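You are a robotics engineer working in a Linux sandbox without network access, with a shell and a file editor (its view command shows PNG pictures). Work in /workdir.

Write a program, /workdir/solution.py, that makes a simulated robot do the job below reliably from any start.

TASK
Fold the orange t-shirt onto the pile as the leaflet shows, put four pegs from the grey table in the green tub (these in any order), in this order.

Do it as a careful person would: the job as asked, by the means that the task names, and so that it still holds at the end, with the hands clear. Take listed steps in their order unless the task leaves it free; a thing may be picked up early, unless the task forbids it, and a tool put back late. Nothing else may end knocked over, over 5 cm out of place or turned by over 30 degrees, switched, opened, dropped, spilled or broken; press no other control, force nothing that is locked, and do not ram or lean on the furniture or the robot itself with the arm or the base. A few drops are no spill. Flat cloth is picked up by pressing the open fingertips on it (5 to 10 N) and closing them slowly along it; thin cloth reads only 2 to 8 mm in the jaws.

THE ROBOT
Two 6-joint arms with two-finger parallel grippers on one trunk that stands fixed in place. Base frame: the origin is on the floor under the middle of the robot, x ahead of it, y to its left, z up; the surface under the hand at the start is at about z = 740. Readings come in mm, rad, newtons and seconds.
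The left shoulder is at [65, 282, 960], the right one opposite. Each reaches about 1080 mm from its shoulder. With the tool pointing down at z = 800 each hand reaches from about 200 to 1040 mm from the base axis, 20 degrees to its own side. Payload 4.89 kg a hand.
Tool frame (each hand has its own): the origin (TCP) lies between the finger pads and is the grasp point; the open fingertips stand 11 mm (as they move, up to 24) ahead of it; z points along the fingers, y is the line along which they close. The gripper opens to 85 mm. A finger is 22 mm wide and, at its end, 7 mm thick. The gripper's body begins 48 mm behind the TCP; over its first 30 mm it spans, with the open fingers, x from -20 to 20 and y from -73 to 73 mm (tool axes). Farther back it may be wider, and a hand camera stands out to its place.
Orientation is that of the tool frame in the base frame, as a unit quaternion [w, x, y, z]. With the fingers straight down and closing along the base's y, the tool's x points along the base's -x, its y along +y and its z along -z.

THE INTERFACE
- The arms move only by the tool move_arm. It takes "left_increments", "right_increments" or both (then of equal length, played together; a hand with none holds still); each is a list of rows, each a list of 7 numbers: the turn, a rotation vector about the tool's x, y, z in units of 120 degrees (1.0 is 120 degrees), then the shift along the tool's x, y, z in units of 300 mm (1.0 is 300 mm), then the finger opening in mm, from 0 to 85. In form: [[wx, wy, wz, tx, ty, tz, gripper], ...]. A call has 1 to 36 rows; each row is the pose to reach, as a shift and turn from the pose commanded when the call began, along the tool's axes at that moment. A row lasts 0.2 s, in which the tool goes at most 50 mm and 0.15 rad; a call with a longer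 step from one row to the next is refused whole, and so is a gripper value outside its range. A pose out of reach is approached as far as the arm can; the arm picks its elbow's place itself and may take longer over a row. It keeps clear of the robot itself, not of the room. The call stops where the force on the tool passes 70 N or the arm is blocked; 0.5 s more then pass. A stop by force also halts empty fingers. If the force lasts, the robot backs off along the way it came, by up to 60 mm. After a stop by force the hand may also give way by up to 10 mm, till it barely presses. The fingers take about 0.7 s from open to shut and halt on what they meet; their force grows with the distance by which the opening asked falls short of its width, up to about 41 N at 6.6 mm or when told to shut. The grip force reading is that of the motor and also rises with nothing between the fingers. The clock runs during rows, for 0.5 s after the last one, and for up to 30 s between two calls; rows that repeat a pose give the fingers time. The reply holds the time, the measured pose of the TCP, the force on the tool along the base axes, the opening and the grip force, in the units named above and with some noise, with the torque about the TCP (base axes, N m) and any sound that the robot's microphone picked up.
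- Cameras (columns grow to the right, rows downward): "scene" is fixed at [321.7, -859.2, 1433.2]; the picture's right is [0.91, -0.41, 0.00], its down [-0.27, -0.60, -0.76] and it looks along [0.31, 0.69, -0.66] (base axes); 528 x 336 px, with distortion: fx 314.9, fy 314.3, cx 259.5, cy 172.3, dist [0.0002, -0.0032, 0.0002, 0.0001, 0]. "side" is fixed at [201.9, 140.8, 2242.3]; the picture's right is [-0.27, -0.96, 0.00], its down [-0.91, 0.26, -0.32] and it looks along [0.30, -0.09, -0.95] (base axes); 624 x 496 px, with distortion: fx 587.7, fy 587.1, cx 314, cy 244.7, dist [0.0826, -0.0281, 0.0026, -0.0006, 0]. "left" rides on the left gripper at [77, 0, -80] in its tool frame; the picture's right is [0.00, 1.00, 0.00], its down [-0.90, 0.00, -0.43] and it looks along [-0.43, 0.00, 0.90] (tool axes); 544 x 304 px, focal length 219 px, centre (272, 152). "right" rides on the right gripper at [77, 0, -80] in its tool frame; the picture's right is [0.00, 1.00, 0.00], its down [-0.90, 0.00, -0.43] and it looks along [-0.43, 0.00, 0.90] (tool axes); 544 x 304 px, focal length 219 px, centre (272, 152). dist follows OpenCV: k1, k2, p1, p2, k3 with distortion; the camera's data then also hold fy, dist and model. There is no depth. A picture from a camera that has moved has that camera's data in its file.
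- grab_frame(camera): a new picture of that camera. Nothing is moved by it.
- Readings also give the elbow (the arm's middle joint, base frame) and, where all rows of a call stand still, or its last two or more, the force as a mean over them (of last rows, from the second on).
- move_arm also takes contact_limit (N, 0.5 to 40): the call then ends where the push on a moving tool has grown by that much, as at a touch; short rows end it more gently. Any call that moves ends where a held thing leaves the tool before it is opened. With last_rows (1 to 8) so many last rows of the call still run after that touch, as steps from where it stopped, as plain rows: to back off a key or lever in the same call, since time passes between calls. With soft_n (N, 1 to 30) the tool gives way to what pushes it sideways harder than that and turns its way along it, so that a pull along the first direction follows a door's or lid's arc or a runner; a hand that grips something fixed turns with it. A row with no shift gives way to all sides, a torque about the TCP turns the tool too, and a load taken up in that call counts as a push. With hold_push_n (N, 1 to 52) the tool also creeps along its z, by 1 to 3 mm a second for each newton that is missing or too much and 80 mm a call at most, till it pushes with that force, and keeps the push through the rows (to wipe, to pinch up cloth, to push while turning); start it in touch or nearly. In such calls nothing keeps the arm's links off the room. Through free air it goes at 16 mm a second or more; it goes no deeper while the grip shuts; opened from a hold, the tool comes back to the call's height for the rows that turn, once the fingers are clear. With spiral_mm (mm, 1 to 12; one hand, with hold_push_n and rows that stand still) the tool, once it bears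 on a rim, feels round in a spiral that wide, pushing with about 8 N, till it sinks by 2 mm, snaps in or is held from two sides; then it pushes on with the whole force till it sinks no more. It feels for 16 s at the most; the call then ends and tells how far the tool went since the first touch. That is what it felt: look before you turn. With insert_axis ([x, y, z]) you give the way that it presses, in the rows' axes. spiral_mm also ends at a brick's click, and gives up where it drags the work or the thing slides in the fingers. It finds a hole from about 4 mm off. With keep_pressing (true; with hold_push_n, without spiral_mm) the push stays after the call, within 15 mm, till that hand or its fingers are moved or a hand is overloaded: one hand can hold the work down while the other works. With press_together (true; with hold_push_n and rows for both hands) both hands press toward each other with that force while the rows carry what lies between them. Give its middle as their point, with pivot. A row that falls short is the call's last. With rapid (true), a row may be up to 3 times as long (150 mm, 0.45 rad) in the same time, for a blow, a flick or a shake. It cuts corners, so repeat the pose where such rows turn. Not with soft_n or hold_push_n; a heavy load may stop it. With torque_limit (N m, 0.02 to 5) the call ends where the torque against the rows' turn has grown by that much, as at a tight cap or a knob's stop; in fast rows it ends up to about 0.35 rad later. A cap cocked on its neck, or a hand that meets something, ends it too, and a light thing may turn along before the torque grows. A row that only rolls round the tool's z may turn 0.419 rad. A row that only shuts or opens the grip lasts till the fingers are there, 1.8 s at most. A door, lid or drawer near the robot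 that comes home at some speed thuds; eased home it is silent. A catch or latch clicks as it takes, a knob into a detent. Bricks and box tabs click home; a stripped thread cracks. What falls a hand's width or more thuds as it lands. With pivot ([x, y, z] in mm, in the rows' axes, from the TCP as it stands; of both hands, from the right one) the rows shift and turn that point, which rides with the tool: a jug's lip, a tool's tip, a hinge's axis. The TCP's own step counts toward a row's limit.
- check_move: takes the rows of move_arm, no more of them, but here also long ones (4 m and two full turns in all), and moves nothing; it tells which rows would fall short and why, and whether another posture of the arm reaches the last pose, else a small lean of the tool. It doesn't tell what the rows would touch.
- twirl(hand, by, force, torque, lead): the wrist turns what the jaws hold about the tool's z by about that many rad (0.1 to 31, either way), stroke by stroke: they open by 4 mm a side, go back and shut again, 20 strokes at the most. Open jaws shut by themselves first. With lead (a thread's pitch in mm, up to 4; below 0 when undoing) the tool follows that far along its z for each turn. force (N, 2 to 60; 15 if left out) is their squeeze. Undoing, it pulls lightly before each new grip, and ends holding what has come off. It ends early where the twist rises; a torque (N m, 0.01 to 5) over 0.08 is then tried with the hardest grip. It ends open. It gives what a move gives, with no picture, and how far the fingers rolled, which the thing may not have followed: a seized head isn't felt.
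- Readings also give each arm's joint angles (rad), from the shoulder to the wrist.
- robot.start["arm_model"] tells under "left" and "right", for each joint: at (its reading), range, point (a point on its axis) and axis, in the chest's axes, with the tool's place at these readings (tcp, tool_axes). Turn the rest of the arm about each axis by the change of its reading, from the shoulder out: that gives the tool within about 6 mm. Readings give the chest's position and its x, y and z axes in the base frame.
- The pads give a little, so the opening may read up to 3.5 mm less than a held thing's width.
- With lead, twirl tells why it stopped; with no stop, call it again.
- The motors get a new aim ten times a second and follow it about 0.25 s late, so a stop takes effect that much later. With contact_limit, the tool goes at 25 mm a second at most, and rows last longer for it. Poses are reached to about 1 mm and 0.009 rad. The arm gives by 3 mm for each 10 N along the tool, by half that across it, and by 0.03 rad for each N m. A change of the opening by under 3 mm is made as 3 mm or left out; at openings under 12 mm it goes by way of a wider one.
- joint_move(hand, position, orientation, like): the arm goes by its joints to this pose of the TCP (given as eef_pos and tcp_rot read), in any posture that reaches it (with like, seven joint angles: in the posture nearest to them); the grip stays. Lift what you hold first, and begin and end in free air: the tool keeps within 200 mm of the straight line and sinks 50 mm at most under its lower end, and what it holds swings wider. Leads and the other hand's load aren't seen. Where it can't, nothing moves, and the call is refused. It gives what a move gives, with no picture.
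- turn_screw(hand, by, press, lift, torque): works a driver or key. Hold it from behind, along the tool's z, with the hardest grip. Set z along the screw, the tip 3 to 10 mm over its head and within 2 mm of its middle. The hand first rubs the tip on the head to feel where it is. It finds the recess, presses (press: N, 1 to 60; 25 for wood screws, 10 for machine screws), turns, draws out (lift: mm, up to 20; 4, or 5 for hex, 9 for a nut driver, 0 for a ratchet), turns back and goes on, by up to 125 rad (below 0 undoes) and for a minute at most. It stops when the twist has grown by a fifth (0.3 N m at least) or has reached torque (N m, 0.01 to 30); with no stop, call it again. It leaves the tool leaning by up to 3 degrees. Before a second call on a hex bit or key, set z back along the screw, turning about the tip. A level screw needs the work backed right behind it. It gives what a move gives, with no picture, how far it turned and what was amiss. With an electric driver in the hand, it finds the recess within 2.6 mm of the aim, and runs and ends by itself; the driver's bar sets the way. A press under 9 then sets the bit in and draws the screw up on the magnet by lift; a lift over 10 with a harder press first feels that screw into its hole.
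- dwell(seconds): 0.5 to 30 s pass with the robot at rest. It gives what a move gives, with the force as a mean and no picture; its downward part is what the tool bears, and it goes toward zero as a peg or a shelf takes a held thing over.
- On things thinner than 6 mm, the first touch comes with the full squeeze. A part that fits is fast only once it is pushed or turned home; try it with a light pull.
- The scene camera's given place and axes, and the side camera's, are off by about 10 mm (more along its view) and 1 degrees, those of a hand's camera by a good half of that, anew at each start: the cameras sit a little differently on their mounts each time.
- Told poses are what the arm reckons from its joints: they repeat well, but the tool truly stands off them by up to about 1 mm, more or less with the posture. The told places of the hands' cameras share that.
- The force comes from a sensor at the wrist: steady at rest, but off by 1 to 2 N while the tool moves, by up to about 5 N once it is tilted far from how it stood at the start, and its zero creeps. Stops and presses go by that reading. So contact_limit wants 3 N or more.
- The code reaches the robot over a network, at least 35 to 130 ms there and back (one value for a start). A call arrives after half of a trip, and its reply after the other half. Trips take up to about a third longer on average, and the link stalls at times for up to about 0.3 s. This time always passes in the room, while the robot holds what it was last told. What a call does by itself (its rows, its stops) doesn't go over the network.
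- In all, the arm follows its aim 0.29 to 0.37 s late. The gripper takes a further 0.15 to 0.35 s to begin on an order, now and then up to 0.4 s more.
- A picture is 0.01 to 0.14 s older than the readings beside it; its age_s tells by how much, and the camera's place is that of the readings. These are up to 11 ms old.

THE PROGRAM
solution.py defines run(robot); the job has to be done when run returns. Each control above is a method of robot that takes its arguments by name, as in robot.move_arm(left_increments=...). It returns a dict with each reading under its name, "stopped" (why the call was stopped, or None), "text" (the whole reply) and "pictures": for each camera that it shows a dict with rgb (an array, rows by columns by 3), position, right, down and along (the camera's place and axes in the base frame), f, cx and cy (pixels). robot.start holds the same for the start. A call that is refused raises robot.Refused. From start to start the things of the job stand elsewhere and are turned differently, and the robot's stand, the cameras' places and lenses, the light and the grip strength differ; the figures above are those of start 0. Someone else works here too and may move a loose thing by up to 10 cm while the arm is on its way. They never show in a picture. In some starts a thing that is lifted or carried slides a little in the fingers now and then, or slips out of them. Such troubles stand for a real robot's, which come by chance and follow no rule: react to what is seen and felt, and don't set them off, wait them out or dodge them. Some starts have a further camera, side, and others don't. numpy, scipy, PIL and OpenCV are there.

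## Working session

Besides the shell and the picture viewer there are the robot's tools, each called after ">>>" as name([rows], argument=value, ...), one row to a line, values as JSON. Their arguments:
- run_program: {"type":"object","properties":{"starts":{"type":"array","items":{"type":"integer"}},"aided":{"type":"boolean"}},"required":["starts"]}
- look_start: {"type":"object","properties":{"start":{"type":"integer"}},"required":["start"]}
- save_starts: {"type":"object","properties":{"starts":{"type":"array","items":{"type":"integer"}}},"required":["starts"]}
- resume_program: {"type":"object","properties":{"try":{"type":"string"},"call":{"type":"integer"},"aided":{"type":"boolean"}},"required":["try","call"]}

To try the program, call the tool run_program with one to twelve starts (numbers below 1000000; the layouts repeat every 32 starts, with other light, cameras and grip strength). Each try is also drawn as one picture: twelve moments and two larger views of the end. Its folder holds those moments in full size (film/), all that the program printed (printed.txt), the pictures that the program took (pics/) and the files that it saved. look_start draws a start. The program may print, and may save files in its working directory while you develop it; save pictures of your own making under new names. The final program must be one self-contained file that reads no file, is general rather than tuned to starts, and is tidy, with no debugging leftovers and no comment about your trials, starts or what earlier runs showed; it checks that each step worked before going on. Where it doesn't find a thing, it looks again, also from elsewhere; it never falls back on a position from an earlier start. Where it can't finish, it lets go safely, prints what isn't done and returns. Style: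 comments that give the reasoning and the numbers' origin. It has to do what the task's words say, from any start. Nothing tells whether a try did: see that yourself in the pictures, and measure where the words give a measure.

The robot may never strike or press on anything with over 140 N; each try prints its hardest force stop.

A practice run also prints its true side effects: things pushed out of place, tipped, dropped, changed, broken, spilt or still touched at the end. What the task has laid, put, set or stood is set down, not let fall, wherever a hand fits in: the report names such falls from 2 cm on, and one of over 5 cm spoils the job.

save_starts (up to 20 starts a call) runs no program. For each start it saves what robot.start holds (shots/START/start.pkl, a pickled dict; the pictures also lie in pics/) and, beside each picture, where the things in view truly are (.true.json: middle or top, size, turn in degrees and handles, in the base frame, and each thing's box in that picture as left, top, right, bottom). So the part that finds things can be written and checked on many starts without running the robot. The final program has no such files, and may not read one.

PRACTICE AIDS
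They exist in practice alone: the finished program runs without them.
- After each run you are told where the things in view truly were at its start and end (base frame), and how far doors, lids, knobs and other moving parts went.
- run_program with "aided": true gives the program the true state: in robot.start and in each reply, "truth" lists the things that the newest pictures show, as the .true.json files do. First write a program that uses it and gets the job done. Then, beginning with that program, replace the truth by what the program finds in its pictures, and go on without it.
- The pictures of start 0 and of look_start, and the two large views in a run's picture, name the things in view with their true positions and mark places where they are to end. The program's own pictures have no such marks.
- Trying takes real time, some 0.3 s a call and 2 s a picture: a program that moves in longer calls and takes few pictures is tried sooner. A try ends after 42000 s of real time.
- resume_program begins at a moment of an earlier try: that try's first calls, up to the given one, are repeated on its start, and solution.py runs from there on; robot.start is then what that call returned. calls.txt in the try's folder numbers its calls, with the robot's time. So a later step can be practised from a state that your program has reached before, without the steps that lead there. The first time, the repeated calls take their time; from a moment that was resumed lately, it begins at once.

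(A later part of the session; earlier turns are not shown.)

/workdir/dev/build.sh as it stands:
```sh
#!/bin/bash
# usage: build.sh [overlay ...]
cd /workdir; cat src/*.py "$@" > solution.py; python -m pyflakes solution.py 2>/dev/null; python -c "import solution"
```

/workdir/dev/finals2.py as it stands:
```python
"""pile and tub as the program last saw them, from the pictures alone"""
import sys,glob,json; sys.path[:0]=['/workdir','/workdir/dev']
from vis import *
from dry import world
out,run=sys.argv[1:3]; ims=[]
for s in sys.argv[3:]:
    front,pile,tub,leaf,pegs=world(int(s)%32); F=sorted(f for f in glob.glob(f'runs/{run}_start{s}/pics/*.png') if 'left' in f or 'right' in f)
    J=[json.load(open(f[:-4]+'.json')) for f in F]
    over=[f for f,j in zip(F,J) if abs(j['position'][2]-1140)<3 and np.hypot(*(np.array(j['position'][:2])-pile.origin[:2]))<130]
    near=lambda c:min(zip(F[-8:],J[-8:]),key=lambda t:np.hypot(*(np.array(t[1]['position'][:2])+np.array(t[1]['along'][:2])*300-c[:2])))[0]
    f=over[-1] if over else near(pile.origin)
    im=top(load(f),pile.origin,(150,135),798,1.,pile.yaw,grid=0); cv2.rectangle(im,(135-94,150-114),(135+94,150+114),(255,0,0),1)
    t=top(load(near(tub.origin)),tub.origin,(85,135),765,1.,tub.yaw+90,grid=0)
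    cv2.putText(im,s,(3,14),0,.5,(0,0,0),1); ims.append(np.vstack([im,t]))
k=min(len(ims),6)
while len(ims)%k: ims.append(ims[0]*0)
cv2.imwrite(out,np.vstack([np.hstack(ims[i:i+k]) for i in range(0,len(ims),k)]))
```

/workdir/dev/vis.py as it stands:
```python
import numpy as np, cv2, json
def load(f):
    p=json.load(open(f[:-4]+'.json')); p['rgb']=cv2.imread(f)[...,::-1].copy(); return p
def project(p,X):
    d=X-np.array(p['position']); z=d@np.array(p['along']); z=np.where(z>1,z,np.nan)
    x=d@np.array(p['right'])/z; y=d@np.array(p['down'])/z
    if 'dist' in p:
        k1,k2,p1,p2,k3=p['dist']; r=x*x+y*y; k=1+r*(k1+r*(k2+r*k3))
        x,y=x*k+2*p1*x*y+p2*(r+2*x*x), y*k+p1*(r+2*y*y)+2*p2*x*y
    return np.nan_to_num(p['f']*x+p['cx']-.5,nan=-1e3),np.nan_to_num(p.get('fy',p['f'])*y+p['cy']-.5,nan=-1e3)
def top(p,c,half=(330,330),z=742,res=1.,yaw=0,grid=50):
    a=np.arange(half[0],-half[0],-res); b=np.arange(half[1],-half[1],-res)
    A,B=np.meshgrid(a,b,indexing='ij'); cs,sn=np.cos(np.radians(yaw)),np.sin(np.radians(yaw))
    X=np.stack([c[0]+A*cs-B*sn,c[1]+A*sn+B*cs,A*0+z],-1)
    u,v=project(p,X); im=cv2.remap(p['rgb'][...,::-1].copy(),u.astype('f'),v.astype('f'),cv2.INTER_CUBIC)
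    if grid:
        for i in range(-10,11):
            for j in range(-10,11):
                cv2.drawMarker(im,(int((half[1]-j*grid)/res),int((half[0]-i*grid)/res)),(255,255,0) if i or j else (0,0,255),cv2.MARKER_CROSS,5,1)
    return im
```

>>> run_program(starts=[2027,5094,20000,31011,47012,58021,66023,70025,81034,92045,123406,250000])

```text
start 2027: the program ran to its end; ended at 344 s after 197 calls; force stops 2, the hardest at 70 N; side effects: none; picture: runs/036_start2027/film.png
truly, at the start (base frame, mm): orange t-shirt middle [471.0, -229.0, 742.0], its own corners (two of the hem, then the upper outer ends) [[231.0, -75.0, 742.0], [249.0, -408.0, 742.0], [600.0, -474.0, 743.0], [571.0, 30.0, 743.0]], the middle of its top edge [674.0, -217.0, 742.0], 100% lying open; peg middle [885.0, 85.0, 748.0], turned -156.0 degrees; green tub top [447.0, 183.0, 743.0], turned 159.0 degrees; peg middle [314.0, 230.0, 748.0], turned 101.0 degrees; peg middle [761.0, -797.0, 748.0], turned -109.0 degrees; peg middle [642.0, -804.0, 748.0], turned 70.0 degrees; folded t-shirt middle [376.0, -688.0, 771.0], turned -102.0 degrees; folded t-shirt middle [372.0, -700.0, 750.0], turned -104.0 degrees; green tub middle [447.0, 183.0, 767.0], turned 159.0 degrees; leaflet middle [831.0, -287.0, 873.0], turned -81.0 degrees
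truly, at the end (base frame, mm): orange t-shirt middle [374.0, -674.0, 794.0], its own corners (two of the hem, then the upper outer ends) [[462.0, -622.0, 791.0], [457.0, -735.0, 788.0], [425.0, -669.0, 800.0], [436.0, -675.0, 795.0]], the middle of its top edge [492.0, -693.0, 783.0], 31% lying open; peg middle [456.0, 206.0, 752.0], turned 159.0 degrees; green tub top [447.0, 186.0, 743.0], turned 159.0 degrees; peg middle [442.0, 174.0, 752.0], turned 159.0 degrees; peg middle [469.0, 177.0, 768.0], turned -150.0 degrees; peg middle [430.0, 194.0, 768.0], turned 24.0 degrees; leaflet middle [831.0, -287.0, 873.0], turned -81.0 degrees
The shirt's edges (near, far, right, left) are off the pile's by [-1.  3.  3. 10.] mm.
The shirt is on the pile and the pegs are in the tub.

start 5094: the program ran to its end; ended at 310 s after 184 calls; force stops 0; side effects: none; picture: runs/036_start5094/film.png
truly, at the start (base frame, mm): orange t-shirt middle [464.0, -46.0, 742.0], its own corners (two of the hem, then the upper outer ends) [[225.0, 110.0, 742.0], [240.0, -223.0, 742.0], [590.0, -293.0, 743.0], [567.0, 211.0, 743.0]], the middle of its top edge [667.0, -37.0, 742.0], 100% lying open; peg middle [654.0, 418.0, 748.0], turned 80.0 degrees; green tub top [398.0, 266.0, 743.0], turned -28.0 degrees; peg middle [937.0, -401.0, 748.0], turned -169.0 degrees; peg middle [938.0, 291.0, 748.0], turned -10.0 degrees; peg middle [795.0, -419.0, 748.0], turned -122.0 degrees; leaflet middle [809.0, -69.0, 873.0], turned -89.0 degrees; folded t-shirt middle [418.0, -466.0, 771.0], turned -82.0 degrees; green tub middle [398.0, 266.0, 767.0], turned -28.0 degrees; folded t-shirt middle [420.0, -469.0, 750.0], turned -84.0 degrees
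truly, at the end (base frame, mm): orange t-shirt middle [404.0, -466.0, 793.0], its own corners (two of the hem, then the upper outer ends) [[485.0, -384.0, 786.0], [494.0, -501.0, 788.0], [444.0, -445.0, 792.0], [453.0, -497.0, 801.0]], the middle of its top edge [521.0, -440.0, 783.0], 31% lying open; peg middle [391.0, 251.0, 752.0], turned 153.0 degrees; green tub top [399.0, 268.0, 743.0], turned -28.0 degrees; peg middle [406.0, 285.0, 752.0], turned -27.0 degrees; peg middle [380.0, 281.0, 768.0], turned -156.0 degrees; peg middle [417.0, 260.0, 768.0], turned -162.0 degrees; leaflet middle [809.0, -69.0, 873.0], turned -89.0 degrees
The shirt's edges (near, far, right, left) are off the pile's by [ 3. -0.  3. 12.] mm.
The shirt is on the pile and the pegs are in the tub.

start 20000: the program ran to its end; ended at 310 s after 188 calls; force stops 0; side effects: none; picture: runs/036_start20000/film.png
truly, at the start (base frame, mm): orange t-shirt middle [646.0, -35.0, 742.0], its own corners (two of the hem, then the upper outer ends) [[408.0, 121.0, 742.0], [423.0, -211.0, 742.0], [771.0, -281.0, 744.0], [750.0, 218.0, 750.0]], the middle of its top edge [848.0, -26.0, 742.0], 100% lying open; peg middle [995.0, -328.0, 748.0], turned 30.0 degrees; green tub top [535.0, 443.0, 743.0], turned 143.0 degrees; peg middle [914.0, 477.0, 748.0], turned -174.0 degrees; peg middle [780.0, 233.0, 748.0], turned -106.0 degrees; peg middle [372.0, -478.0, 748.0], turned 87.0 degrees; folded t-shirt middle [559.0, -394.0, 771.0], turned -73.0 degrees; folded t-shirt middle [562.0, -398.0, 750.0], turned -75.0 degrees; green tub middle [535.0, 443.0, 767.0], turned 143.0 degrees
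truly, at the end (base frame, mm): orange t-shirt middle [549.0, -393.0, 793.0], its own corners (two of the hem, then the upper outer ends) [[613.0, -314.0, 785.0], [647.0, -413.0, 785.0], [584.0, -327.0, 798.0], [613.0, -426.0, 797.0]], the middle of its top edge [667.0, -352.0, 783.0], 30% lying open; peg middle [552.0, 461.0, 752.0], turned -35.0 degrees; green tub top [537.0, 445.0, 743.0], turned 143.0 degrees; peg middle [531.0, 434.0, 752.0], turned 143.0 degrees; peg middle [557.0, 431.0, 768.0], turned 15.0 degrees; peg middle [524.0, 459.0, 768.0], turned -172.0 degrees; leaflet middle [1060.0, -17.0, 873.0], turned -86.0 degrees
The shirt's edges (near, far, right, left) are off the pile's by [1. 9. 4. 7.] mm.
The shirt is on the pile and the pegs are in the tub.

start 31011: the program ran to its end; ended at 309 s after 184 calls; force stops 0; side effects: none; picture: runs/036_start31011/film.png
truly, at the start (base frame, mm): orange t-shirt middle [644.0, 5.0, 742.0], its own corners (two of the hem, then the upper outer ends) [[404.0, 159.0, 742.0], [422.0, -173.0, 742.0], [772.0, -241.0, 743.0], [745.0, 263.0, 743.0]], the middle of its top edge [847.0, 16.0, 742.0], 100% lying open; peg middle [852.0, -422.0, 748.0], turned -173.0 degrees; green tub top [529.0, 382.0, 743.0], turned -109.0 degrees; peg middle [719.0, 437.0, 748.0], turned -140.0 degrees; peg middle [856.0, -342.0, 748.0], turned 127.0 degrees; peg middle [954.0, 420.0, 748.0], turned 95.0 degrees; green tub middle [529.0, 382.0, 767.0], turned -109.0 degrees; folded t-shirt middle [578.0, -411.0, 771.0], turned -92.0 degrees; folded t-shirt middle [576.0, -422.0, 750.0], turned -95.0 degrees
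truly, at the end (base frame, mm): orange t-shirt middle [561.0, -410.0, 793.0], its own corners (two of the hem, then the upper outer ends) [[655.0, -364.0, 783.0], [651.0, -475.0, 786.0], [606.0, -361.0, 796.0], [602.0, -464.0, 798.0]], the middle of its top edge [681.0, -409.0, 783.0], 29% lying open; peg middle [547.0, 376.0, 752.0], turned 71.0 degrees; green tub top [528.0, 382.0, 743.0], turned -109.0 degrees; peg middle [511.0, 387.0, 752.0], turned 70.0 degrees; peg middle [518.0, 361.0, 768.0], turned 120.0 degrees; peg middle [534.0, 403.0, 768.0], turned 116.0 degrees; leaflet middle [1074.0, 15.0, 873.0], turned -102.0 degrees
The shirt's edges (near, far, right, left) are off the pile's by [ 4. -3.  9.  2.] mm.
The shirt is on the pile and the pegs are in the tub.

start 47012: the program ran to its end; ended at 352 s after 194 calls; force stops 0; side effects: none; picture: runs/036_start47012/film.png
truly, at the start (base frame, mm): orange t-shirt middle [671.0, -30.0, 742.0], its own corners (two of the hem, then the upper outer ends) [[431.0, 124.0, 742.0], [449.0, -208.0, 742.0], [799.0, -276.0, 743.0], [773.0, 228.0, 743.0]], the middle of its top edge [874.0, -19.0, 742.0], 100% lying open; peg middle [885.0, -288.0, 748.0], turned -62.0 degrees; green tub top [593.0, 442.0, 743.0], turned 66.0 degrees; peg middle [712.0, -629.0, 748.0], turned 13.0 degrees; peg middle [1024.0, 353.0, 748.0], turned 60.0 degrees; peg middle [882.0, 514.0, 748.0], turned -68.0 degrees; green tub middle [593.0, 442.0, 767.0], turned 66.0 degrees; folded t-shirt middle [638.0, -449.0, 771.0], turned -88.0 degrees; folded t-shirt middle [638.0, -457.0, 750.0], turned -91.0 degrees
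truly, at the end (base frame, mm): orange t-shirt middle [624.0, -452.0, 792.0], its own corners (two of the hem, then the upper outer ends) [[712.0, -381.0, 786.0], [710.0, -526.0, 786.0], [672.0, -410.0, 787.0], [674.0, -499.0, 796.0]], the middle of its top edge [748.0, -451.0, 783.0], 32% lying open; peg middle [614.0, 435.0, 752.0], turned -113.0 degrees; green tub top [595.0, 441.0, 743.0], turned 66.0 degrees; peg middle [580.0, 444.0, 752.0], turned -115.0 degrees; peg middle [586.0, 421.0, 768.0], turned -63.0 degrees; peg middle [606.0, 461.0, 768.0], turned -69.0 degrees; leaflet middle [1033.0, 20.0, 873.0], turned -86.0 degrees
The shirt's edges (near, far, right, left) are off the pile's by [ 4.  5. 13.  6.] mm.
The shirt is on the pile and the pegs are in the tub.

start 58021: the program ran to its end; ended at 314 s after 184 calls; force stops 0; side effects: none; picture: runs/036_start58021/film.png
truly, at the start (base frame, mm): orange t-shirt middle [689.0, -31.0, 742.0], its own corners (two of the hem, then the upper outer ends) [[450.0, 124.0, 742.0], [466.0, -208.0, 742.0], [816.0, -277.0, 743.0], [791.0, 227.0, 743.0]], the middle of its top edge [892.0, -21.0, 742.0], 100% lying open; peg middle [888.0, -570.0, 748.0], turned -164.0 degrees; green tub top [635.0, 358.0, 743.0], turned -13.0 degrees; peg middle [905.0, 282.0, 748.0], turned 152.0 degrees; peg middle [867.0, 429.0, 748.0], turned 173.0 degrees; peg middle [951.0, -442.0, 748.0], turned -117.0 degrees; folded t-shirt middle [613.0, -444.0, 771.0], turned -65.0 degrees; folded t-shirt middle [615.0, -454.0, 750.0], turned -68.0 degrees; green tub middle [635.0, 358.0, 767.0], turned -13.0 degrees
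truly, at the end (base frame, mm): orange t-shirt middle [602.0, -447.0, 793.0], its own corners (two of the hem, then the upper outer ends) [[661.0, -368.0, 787.0], [704.0, -459.0, 786.0], [625.0, -384.0, 799.0], [659.0, -483.0, 805.0]], the middle of its top edge [713.0, -392.0, 783.0], 30% lying open; peg middle [640.0, 377.0, 752.0], turned 168.0 degrees; green tub top [635.0, 359.0, 743.0], turned -13.0 degrees; peg middle [633.0, 343.0, 752.0], turned 168.0 degrees; peg middle [658.0, 350.0, 768.0], turned 37.0 degrees; peg middle [615.0, 362.0, 768.0], turned -148.0 degrees; leaflet middle [1074.0, -64.0, 873.0], turned -100.0 degrees
The shirt's edges (near, far, right, left) are off the pile's by [0. 5. 2. 2.] mm.
The shirt is on the pile and the pegs are in the tub.

start 66023: the program ran to its end; ended at 336 s after 197 calls; force stops 0; side effects: none; picture: runs/036_start66023/film.png
truly, at the start (base frame, mm): orange t-shirt middle [671.0, -30.0, 742.0], its own corners (two of the hem, then the upper outer ends) [[431.0, 124.0, 742.0], [449.0, -208.0, 742.0], [799.0, -276.0, 743.0], [773.0, 228.0, 743.0]], the middle of its top edge [874.0, -19.0, 742.0], 100% lying open; peg middle [963.0, -566.0, 748.0], turned 39.0 degrees; green tub top [669.0, 388.0, 743.0], turned -93.0 degrees; peg middle [914.0, -402.0, 748.0], turned -36.0 degrees; peg middle [886.0, 223.0, 748.0], turned -161.0 degrees; peg middle [811.0, 358.0, 748.0], turned -25.0 degrees; folded t-shirt middle [583.0, -411.0, 771.0], turned -81.0 degrees; folded t-shirt middle [585.0, -413.0, 750.0], turned -83.0 degrees; green tub middle [669.0, 388.0, 767.0], turned -93.0 degrees
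truly, at the end (base frame, mm): orange t-shirt middle [571.0, -414.0, 793.0], its own corners (two of the hem, then the upper outer ends) [[645.0, -357.0, 786.0], [672.0, -474.0, 786.0], [611.0, -357.0, 800.0], [618.0, -462.0, 803.0]], the middle of its top edge [692.0, -386.0, 783.0], 30% lying open; peg middle [692.0, 390.0, 752.0], turned -91.0 degrees; green tub top [670.0, 388.0, 743.0], turned -93.0 degrees; peg middle [656.0, 390.0, 752.0], turned -93.0 degrees; peg middle [667.0, 368.0, 768.0], turned -43.0 degrees; peg middle [673.0, 412.0, 768.0], turned 132.0 degrees; leaflet middle [1077.0, -101.0, 873.0], turned -77.0 degrees
The shirt's edges (near, far, right, left) are off the pile's by [ 1.  5. 11. -1.] mm.
The shirt is on the pile and the pegs are in the tub.

start 70025: the program ran to its end; ended at 314 s after 184 calls; force stops 0; side effects: none; picture: runs/036_start70025/film.png
truly, at the start (base frame, mm): orange t-shirt middle [671.0, 20.0, 742.0], its own corners (two of the hem, then the upper outer ends) [[431.0, 174.0, 742.0], [449.0, -158.0, 742.0], [799.0, -226.0, 743.0], [773.0, 278.0, 743.0]], the middle of its top edge [874.0, 31.0, 742.0], 100% lying open; peg middle [760.0, -322.0, 748.0], turned 89.0 degrees; green tub top [614.0, 533.0, 743.0], turned 46.0 degrees; peg middle [896.0, 476.0, 748.0], turned -119.0 degrees; peg middle [968.0, -340.0, 748.0], turned -40.0 degrees; peg middle [976.0, 320.0, 748.0], turned -118.0 degrees; folded t-shirt middle [593.0, -340.0, 771.0], turned -87.0 degrees; folded t-shirt middle [594.0, -347.0, 750.0], turned -90.0 degrees; green tub middle [614.0, 533.0, 767.0], turned 46.0 degrees
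truly, at the end (base frame, mm): orange t-shirt middle [577.0, -338.0, 793.0], its own corners (two of the hem, then the upper outer ends) [[651.0, -258.0, 783.0], [667.0, -381.0, 786.0], [624.0, -293.0, 796.0], [620.0, -378.0, 798.0]], the middle of its top edge [700.0, -326.0, 783.0], 30% lying open; peg middle [632.0, 519.0, 752.0], turned 44.0 degrees; green tub top [615.0, 532.0, 743.0], turned 46.0 degrees; peg middle [605.0, 543.0, 752.0], turned 45.0 degrees; peg middle [601.0, 515.0, 768.0], turned 97.0 degrees; peg middle [632.0, 546.0, 768.0], turned -89.0 degrees; leaflet middle [1060.0, -57.0, 873.0], turned -86.0 degrees
The shirt's edges (near, far, right, left) are off the pile's by [ 4.  1.  1. 11.] mm.
The shirt is on the pile and the pegs are in the tub.

start 81034: the program ran to its end; ended at 311 s after 185 calls; force stops 0; side effects: none; picture: runs/036_start81034/film.png
truly, at the start (base frame, mm): orange t-shirt middle [671.0, -30.0, 742.0], its own corners (two of the hem, then the upper outer ends) [[431.0, 124.0, 742.0], [449.0, -208.0, 742.0], [799.0, -276.0, 743.0], [773.0, 228.0, 743.0]], the middle of its top edge [874.0, -19.0, 742.0], 100% lying open; peg middle [964.0, -315.0, 748.0], turned -115.0 degrees; green tub top [563.0, 263.0, 743.0], turned -76.0 degrees; peg middle [1008.0, -525.0, 748.0], turned -19.0 degrees; peg middle [636.0, 533.0, 748.0], turned 83.0 degrees; peg middle [915.0, 406.0, 748.0], turned 169.0 degrees; green tub middle [563.0, 263.0, 767.0], turned -76.0 degrees; folded t-shirt middle [585.0, -415.0, 771.0], turned -100.0 degrees; folded t-shirt middle [582.0, -428.0, 750.0], turned -102.0 degrees
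truly, at the end (base frame, mm): orange t-shirt middle [573.0, -414.0, 792.0], its own corners (two of the hem, then the upper outer ends) [[668.0, -378.0, 787.0], [647.0, -475.0, 788.0], [618.0, -371.0, 791.0], [610.0, -463.0, 794.0]], the middle of its top edge [695.0, -434.0, 783.0], 30% lying open; peg middle [585.0, 269.0, 752.0], turned 106.0 degrees; green tub top [566.0, 264.0, 743.0], turned -74.0 degrees; peg middle [552.0, 260.0, 752.0], turned 106.0 degrees; peg middle [572.0, 241.0, 768.0], turned -23.0 degrees; peg middle [561.0, 284.0, 768.0], turned -29.0 degrees; leaflet middle [1088.0, 39.0, 873.0], turned -95.0 degrees
The shirt's edges (near, far, right, left) are off the pile's by [1. 4. 4. 4.] mm.
The shirt is on the pile and the pegs are in the tub.

start 92045: the program ran to its end; ended at 313 s after 184 calls; force stops 0; side effects: none; picture: runs/036_start92045/film.png
truly, at the start (base frame, mm): orange t-shirt middle [571.0, 20.0, 742.0], its own corners (two of the hem, then the upper outer ends) [[331.0, 174.0, 742.0], [349.0, -158.0, 742.0], [699.0, -226.0, 743.0], [673.0, 278.0, 743.0]], the middle of its top edge [774.0, 31.0, 742.0], 100% lying open; peg middle [981.0, -454.0, 748.0], turned -80.0 degrees; green tub top [436.0, 488.0, 743.0], turned 0.0 degrees; peg middle [735.0, -471.0, 748.0], turned -120.0 degrees; peg middle [920.0, 512.0, 748.0], turned 15.0 degrees; peg middle [659.0, 381.0, 748.0], turned -31.0 degrees; folded t-shirt middle [534.0, -349.0, 771.0], turned -85.0 degrees; folded t-shirt middle [536.0, -355.0, 750.0], turned -88.0 degrees; green tub middle [436.0, 488.0, 767.0], turned 0.0 degrees; leaflet middle [971.0, 57.0, 873.0], turned -105.0 degrees
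truly, at the end (base frame, mm): orange t-shirt middle [521.0, -347.0, 793.0], its own corners (two of the hem, then the upper outer ends) [[612.0, -293.0, 788.0], [619.0, -409.0, 785.0], [562.0, -293.0, 791.0], [567.0, -396.0, 796.0]], the middle of its top edge [639.0, -320.0, 783.0], 29% lying open; peg middle [435.0, 469.0, 752.0], turned -1.0 degrees; green tub top [436.0, 487.0, 743.0], turned 0.0 degrees; peg middle [435.0, 503.0, 752.0], turned 0.0 degrees; peg middle [412.0, 488.0, 768.0], turned 48.0 degrees; peg middle [456.0, 487.0, 768.0], turned 45.0 degrees; leaflet middle [971.0, 57.0, 873.0], turned -105.0 degrees
The shirt's edges (near, far, right, left) are off the pile's by [2. 3. 9. 9.] mm.
The shirt is on the pile and the pegs are in the tub.

start 123406: the program ran to its end; ended at 349 s after 194 calls; force stops 0; side effects: none; picture: runs/036_start123406/film.png
truly, at the start (base frame, mm): orange t-shirt middle [650.0, 3.0, 742.0], its own corners (two of the hem, then the upper outer ends) [[403.0, 144.0, 742.0], [437.0, -187.0, 742.0], [790.0, -237.0, 743.0], [738.0, 265.0, 743.0]], the middle of its top edge [852.0, 23.0, 742.0], 100% lying open; peg middle [1020.0, 319.0, 748.0], turned -19.0 degrees; green tub top [683.0, 396.0, 743.0], turned -5.0 degrees; peg middle [905.0, -353.0, 748.0], turned 58.0 degrees; peg middle [803.0, -400.0, 748.0], turned 90.0 degrees; peg middle [453.0, 452.0, 748.0], turned 162.0 degrees; green tub middle [683.0, 396.0, 767.0], turned -5.0 degrees; folded t-shirt middle [519.0, -429.0, 771.0], turned -79.0 degrees; folded t-shirt middle [521.0, -431.0, 750.0], turned -81.0 degrees
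truly, at the end (base frame, mm): orange t-shirt middle [506.0, -432.0, 793.0], its own corners (two of the hem, then the upper outer ends) [[581.0, -361.0, 783.0], [613.0, -474.0, 786.0], [549.0, -382.0, 799.0], [546.0, -474.0, 804.0]], the middle of its top edge [623.0, -395.0, 783.0], 30% lying open; peg middle [683.0, 380.0, 752.0], turned 178.0 degrees; green tub top [684.0, 399.0, 743.0], turned -4.0 degrees; peg middle [684.0, 420.0, 752.0], turned -2.0 degrees; peg middle [660.0, 403.0, 768.0], turned 45.0 degrees; peg middle [702.0, 398.0, 768.0], turned -138.0 degrees; leaflet middle [995.0, -56.0, 873.0], turned -84.0 degrees
The shirt's edges (near, far, right, left) are off the pile's by [1. 6. 8. 4.] mm.
The shirt is on the pile and the pegs are in the tub.

start 250000: the program ran to its end; ended at 325 s after 184 calls; force stops 0; side effects: none; picture: runs/036_start250000/film.png
truly, at the start (base frame, mm): orange t-shirt middle [678.0, 89.0, 742.0], its own corners (two of the hem, then the upper outer ends) [[435.0, 239.0, 742.0], [459.0, -93.0, 742.0], [811.0, -154.0, 743.0], [774.0, 349.0, 743.0]], the middle of its top edge [880.0, 104.0, 742.0], 100% lying open; peg middle [889.0, -479.0, 748.0], turned -160.0 degrees; green tub top [601.0, 555.0, 743.0], turned -101.0 degrees; peg middle [901.0, 486.0, 748.0], turned 14.0 degrees; peg middle [554.0, -522.0, 748.0], turned 62.0 degrees; peg middle [772.0, 471.0, 748.0], turned -129.0 degrees; folded t-shirt middle [662.0, -306.0, 771.0], turned -68.0 degrees; green tub middle [601.0, 555.0, 767.0], turned -101.0 degrees; folded t-shirt middle [664.0, -314.0, 750.0], turned -71.0 degrees
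truly, at the end (base frame, mm): orange t-shirt middle [650.0, -313.0, 792.0], its own corners (two of the hem, then the upper outer ends) [[703.0, -210.0, 787.0], [754.0, -327.0, 787.0], [671.0, -251.0, 788.0], [710.0, -347.0, 802.0]], the middle of its top edge [768.0, -277.0, 783.0], 31% lying open; peg middle [620.0, 552.0, 752.0], turned 78.0 degrees; green tub top [601.0, 555.0, 743.0], turned -101.0 degrees; peg middle [586.0, 560.0, 752.0], turned -102.0 degrees; peg middle [596.0, 534.0, 768.0], turned 130.0 degrees; peg middle [606.0, 575.0, 768.0], turned 124.0 degrees; leaflet middle [1065.0, 178.0, 873.0], turned -94.0 degrees
The shirt's edges (near, far, right, left) are off the pile's by [ 1.  7.  9. 11.] mm.
The shirt is on the pile and the pegs are in the tub.
```

```bash
cd /workdir; cp solution.py /tmp/sol_036.py; grep -v "move_arm$\|grab_frame$" runs/036_start2027/calls.txt | head; grep move_arm runs/036_start2027/calls.txt | awk '{printf "%s:%s ",$1,$2}' | cut -c1-900; python dev/finals2.py /tmp/m.png 036 2027 5094 20000 31011 47012 58021 66023 70025 81034 92045 123406 250000
```

```text
1:3.1 4:5.0 7:8.7 10:11.2 13:14.3 16:16.9 19:19.7 22:22.4 25:26.5 28:30.9 31:32.7 32:35.8 33:39.3 34:41.1 35:43.6 36:46.6 37:50.2 40:51.8 43:55.2 46:56.6 47:59.7 48:61.0 49:62.1 50:63.2 51:65.2 52:68.2 53:70.9 56:74.9 59:76.4 60:79.5 61:81.4 62:82.5 63:83.5 64:84.8 65:87.7 66:90.4 69:94.3 72:95.8 73:98.8 74:104.0 75:107.4 76:111.4 78:118.4 79:122.3 80:125.8 81:127.3 82:130.8 84:133.6 87:137.3 90:138.8 91:141.9 92:144.7 93:150.0 94:153.6 95:155.1 96:156.7 97:160.3 98:162.0 100:163.6 101:167.6 102:171.3 103:173.6 104:176.8 105:178.7 107:180.7 110:184.1 113:186.9 116:189.6 119:194.7 120:198.8 122:200.4 123:202.0 124:204.0 125:205.1 126:210.1 128:211.1 129:214.7 130:217.3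 131:221.2 133:223.2 134:224.8 135:226.9 136:227.9 137:235.3 139:236.2 140:239.8 141:242.6 142:244.9 143:247.8 145:249.3 146:250.8 147:252.9 148:254.0 149:259.1 150:260.6 151:263.4 152:266.6 153:270.6 155:272.6 156:274.1 157
```

View /tmp/m.png

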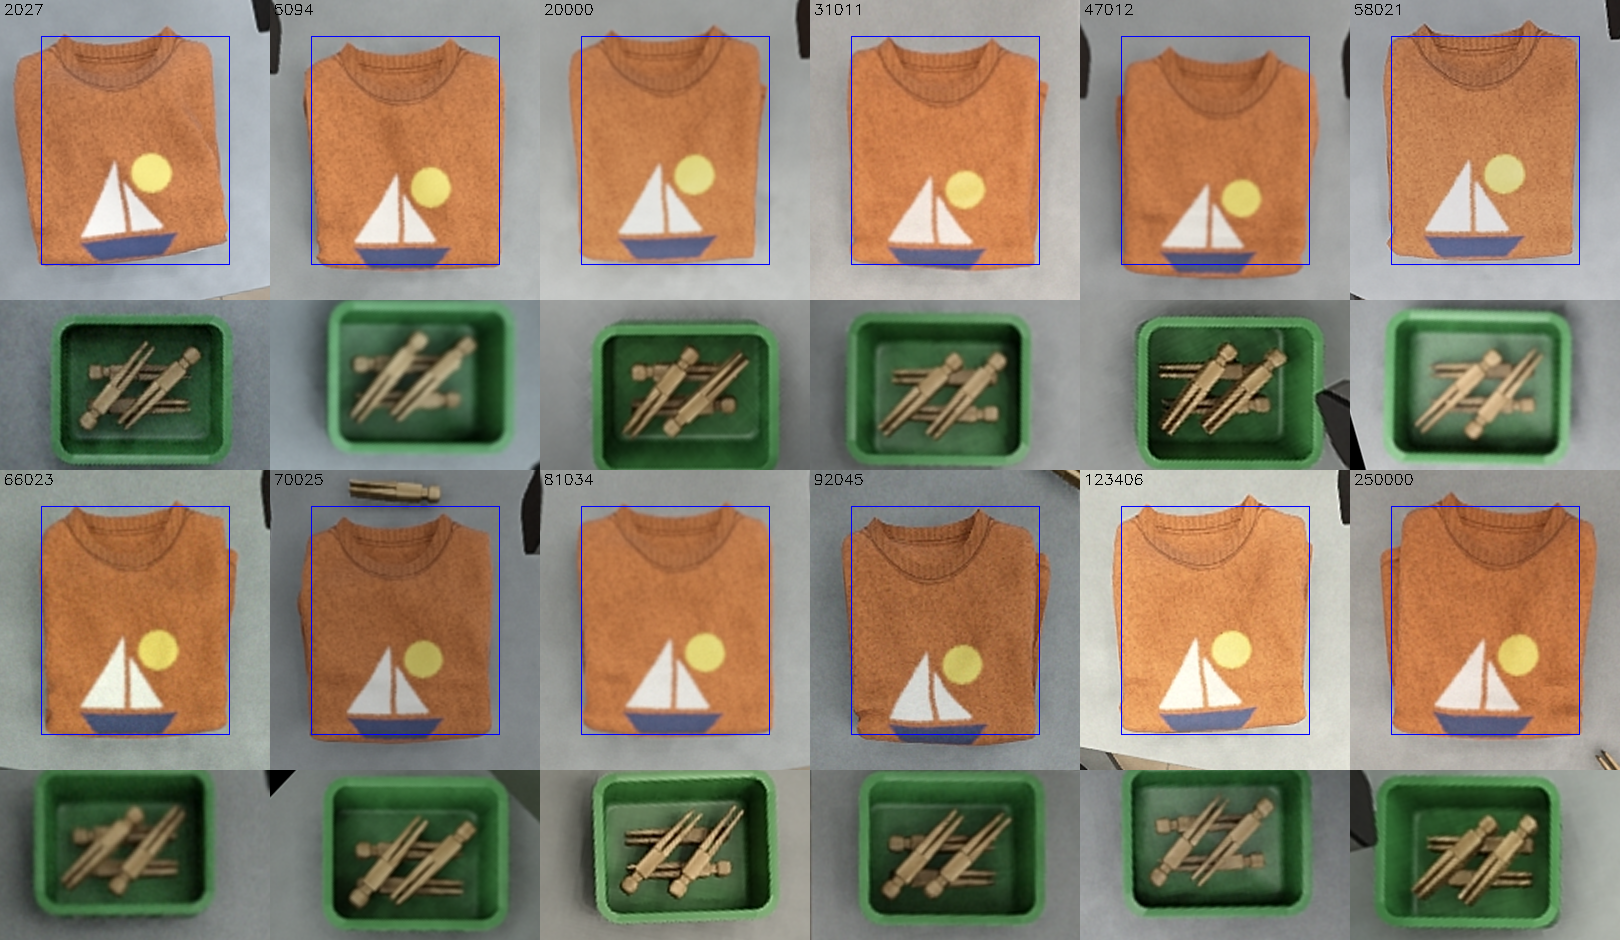

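View /workdir/runs/036_start2027/film.png

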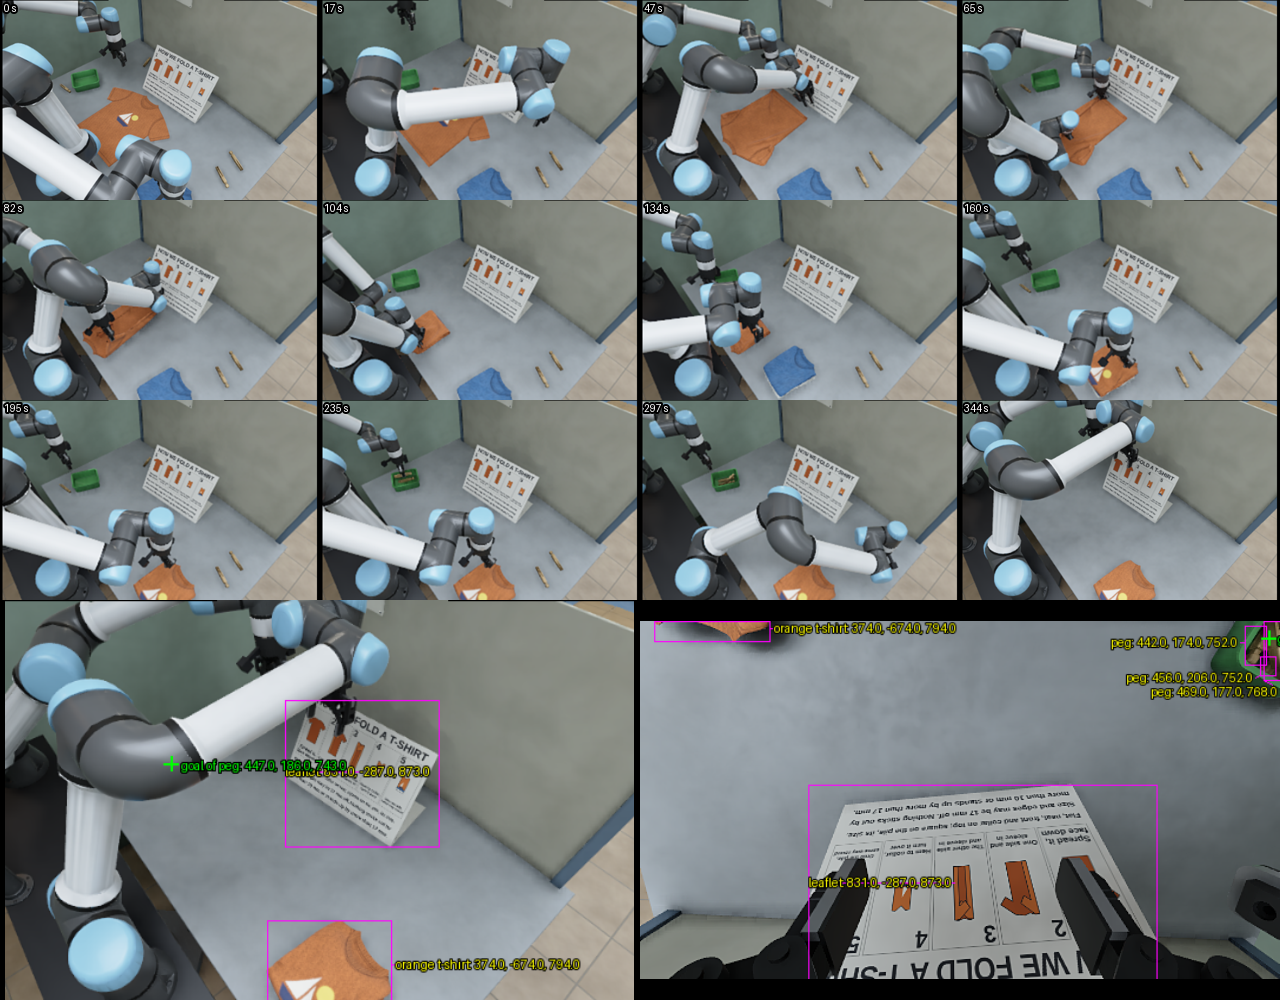

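```bash
cd /workdir; cat > dev/o_text.py <<'E'


import traceback as _tb
def _where():
    n = [f.name for f in _tb.extract_stack() if f.filename.endswith("solution.py")]
    return ".".join(x for x in n if x not in ("run", "go", "fold_shirt", "pile_shirt", "clear_pegs", "_where", "_run", "move_arm"))
class _R:
    def __init__(s, robot): s.r = robot; s.n = 0
    def __getattr__(s, k): return getattr(s.r, k)
    def grab_frame(s, **k): s.n += 1; return s.r.grab_frame(**k)
    def move_arm(s, **k):
        s.n += 1; r = s.r.move_arm(**k)
        with open("log.txt", "a") as f:
            print(s.n, r["t"], _where(), *[f"{h[0]} p{np.round(r[h+'_eef_pos']).astype(int)} w{r[h+'_grip_width']} f{np.round(r[h+'_contact_force']).astype(int)}" for h in HANDS if h + "_increments" in k], "STOP " + r["stopped"] if r["stopped"] else "",
                  [l for l in r["text"].split("\n") if l and not l.startswith(("t:", "left_", "right_", "chest", "left joints", "right joints"))] or "", file=f)
        return r
_run = run
def run(robot): _run(_R(robot))
E
dev/build.sh dev/o_text.py; python -c "
print([n%32 for n in (300017,310034,320019,330004,340022,350008,360025,370012,380029,390014,400011)])"
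```

```text
[17, 18, 19, 20, 22, 24, 25, 28, 29, 30, 11]
```

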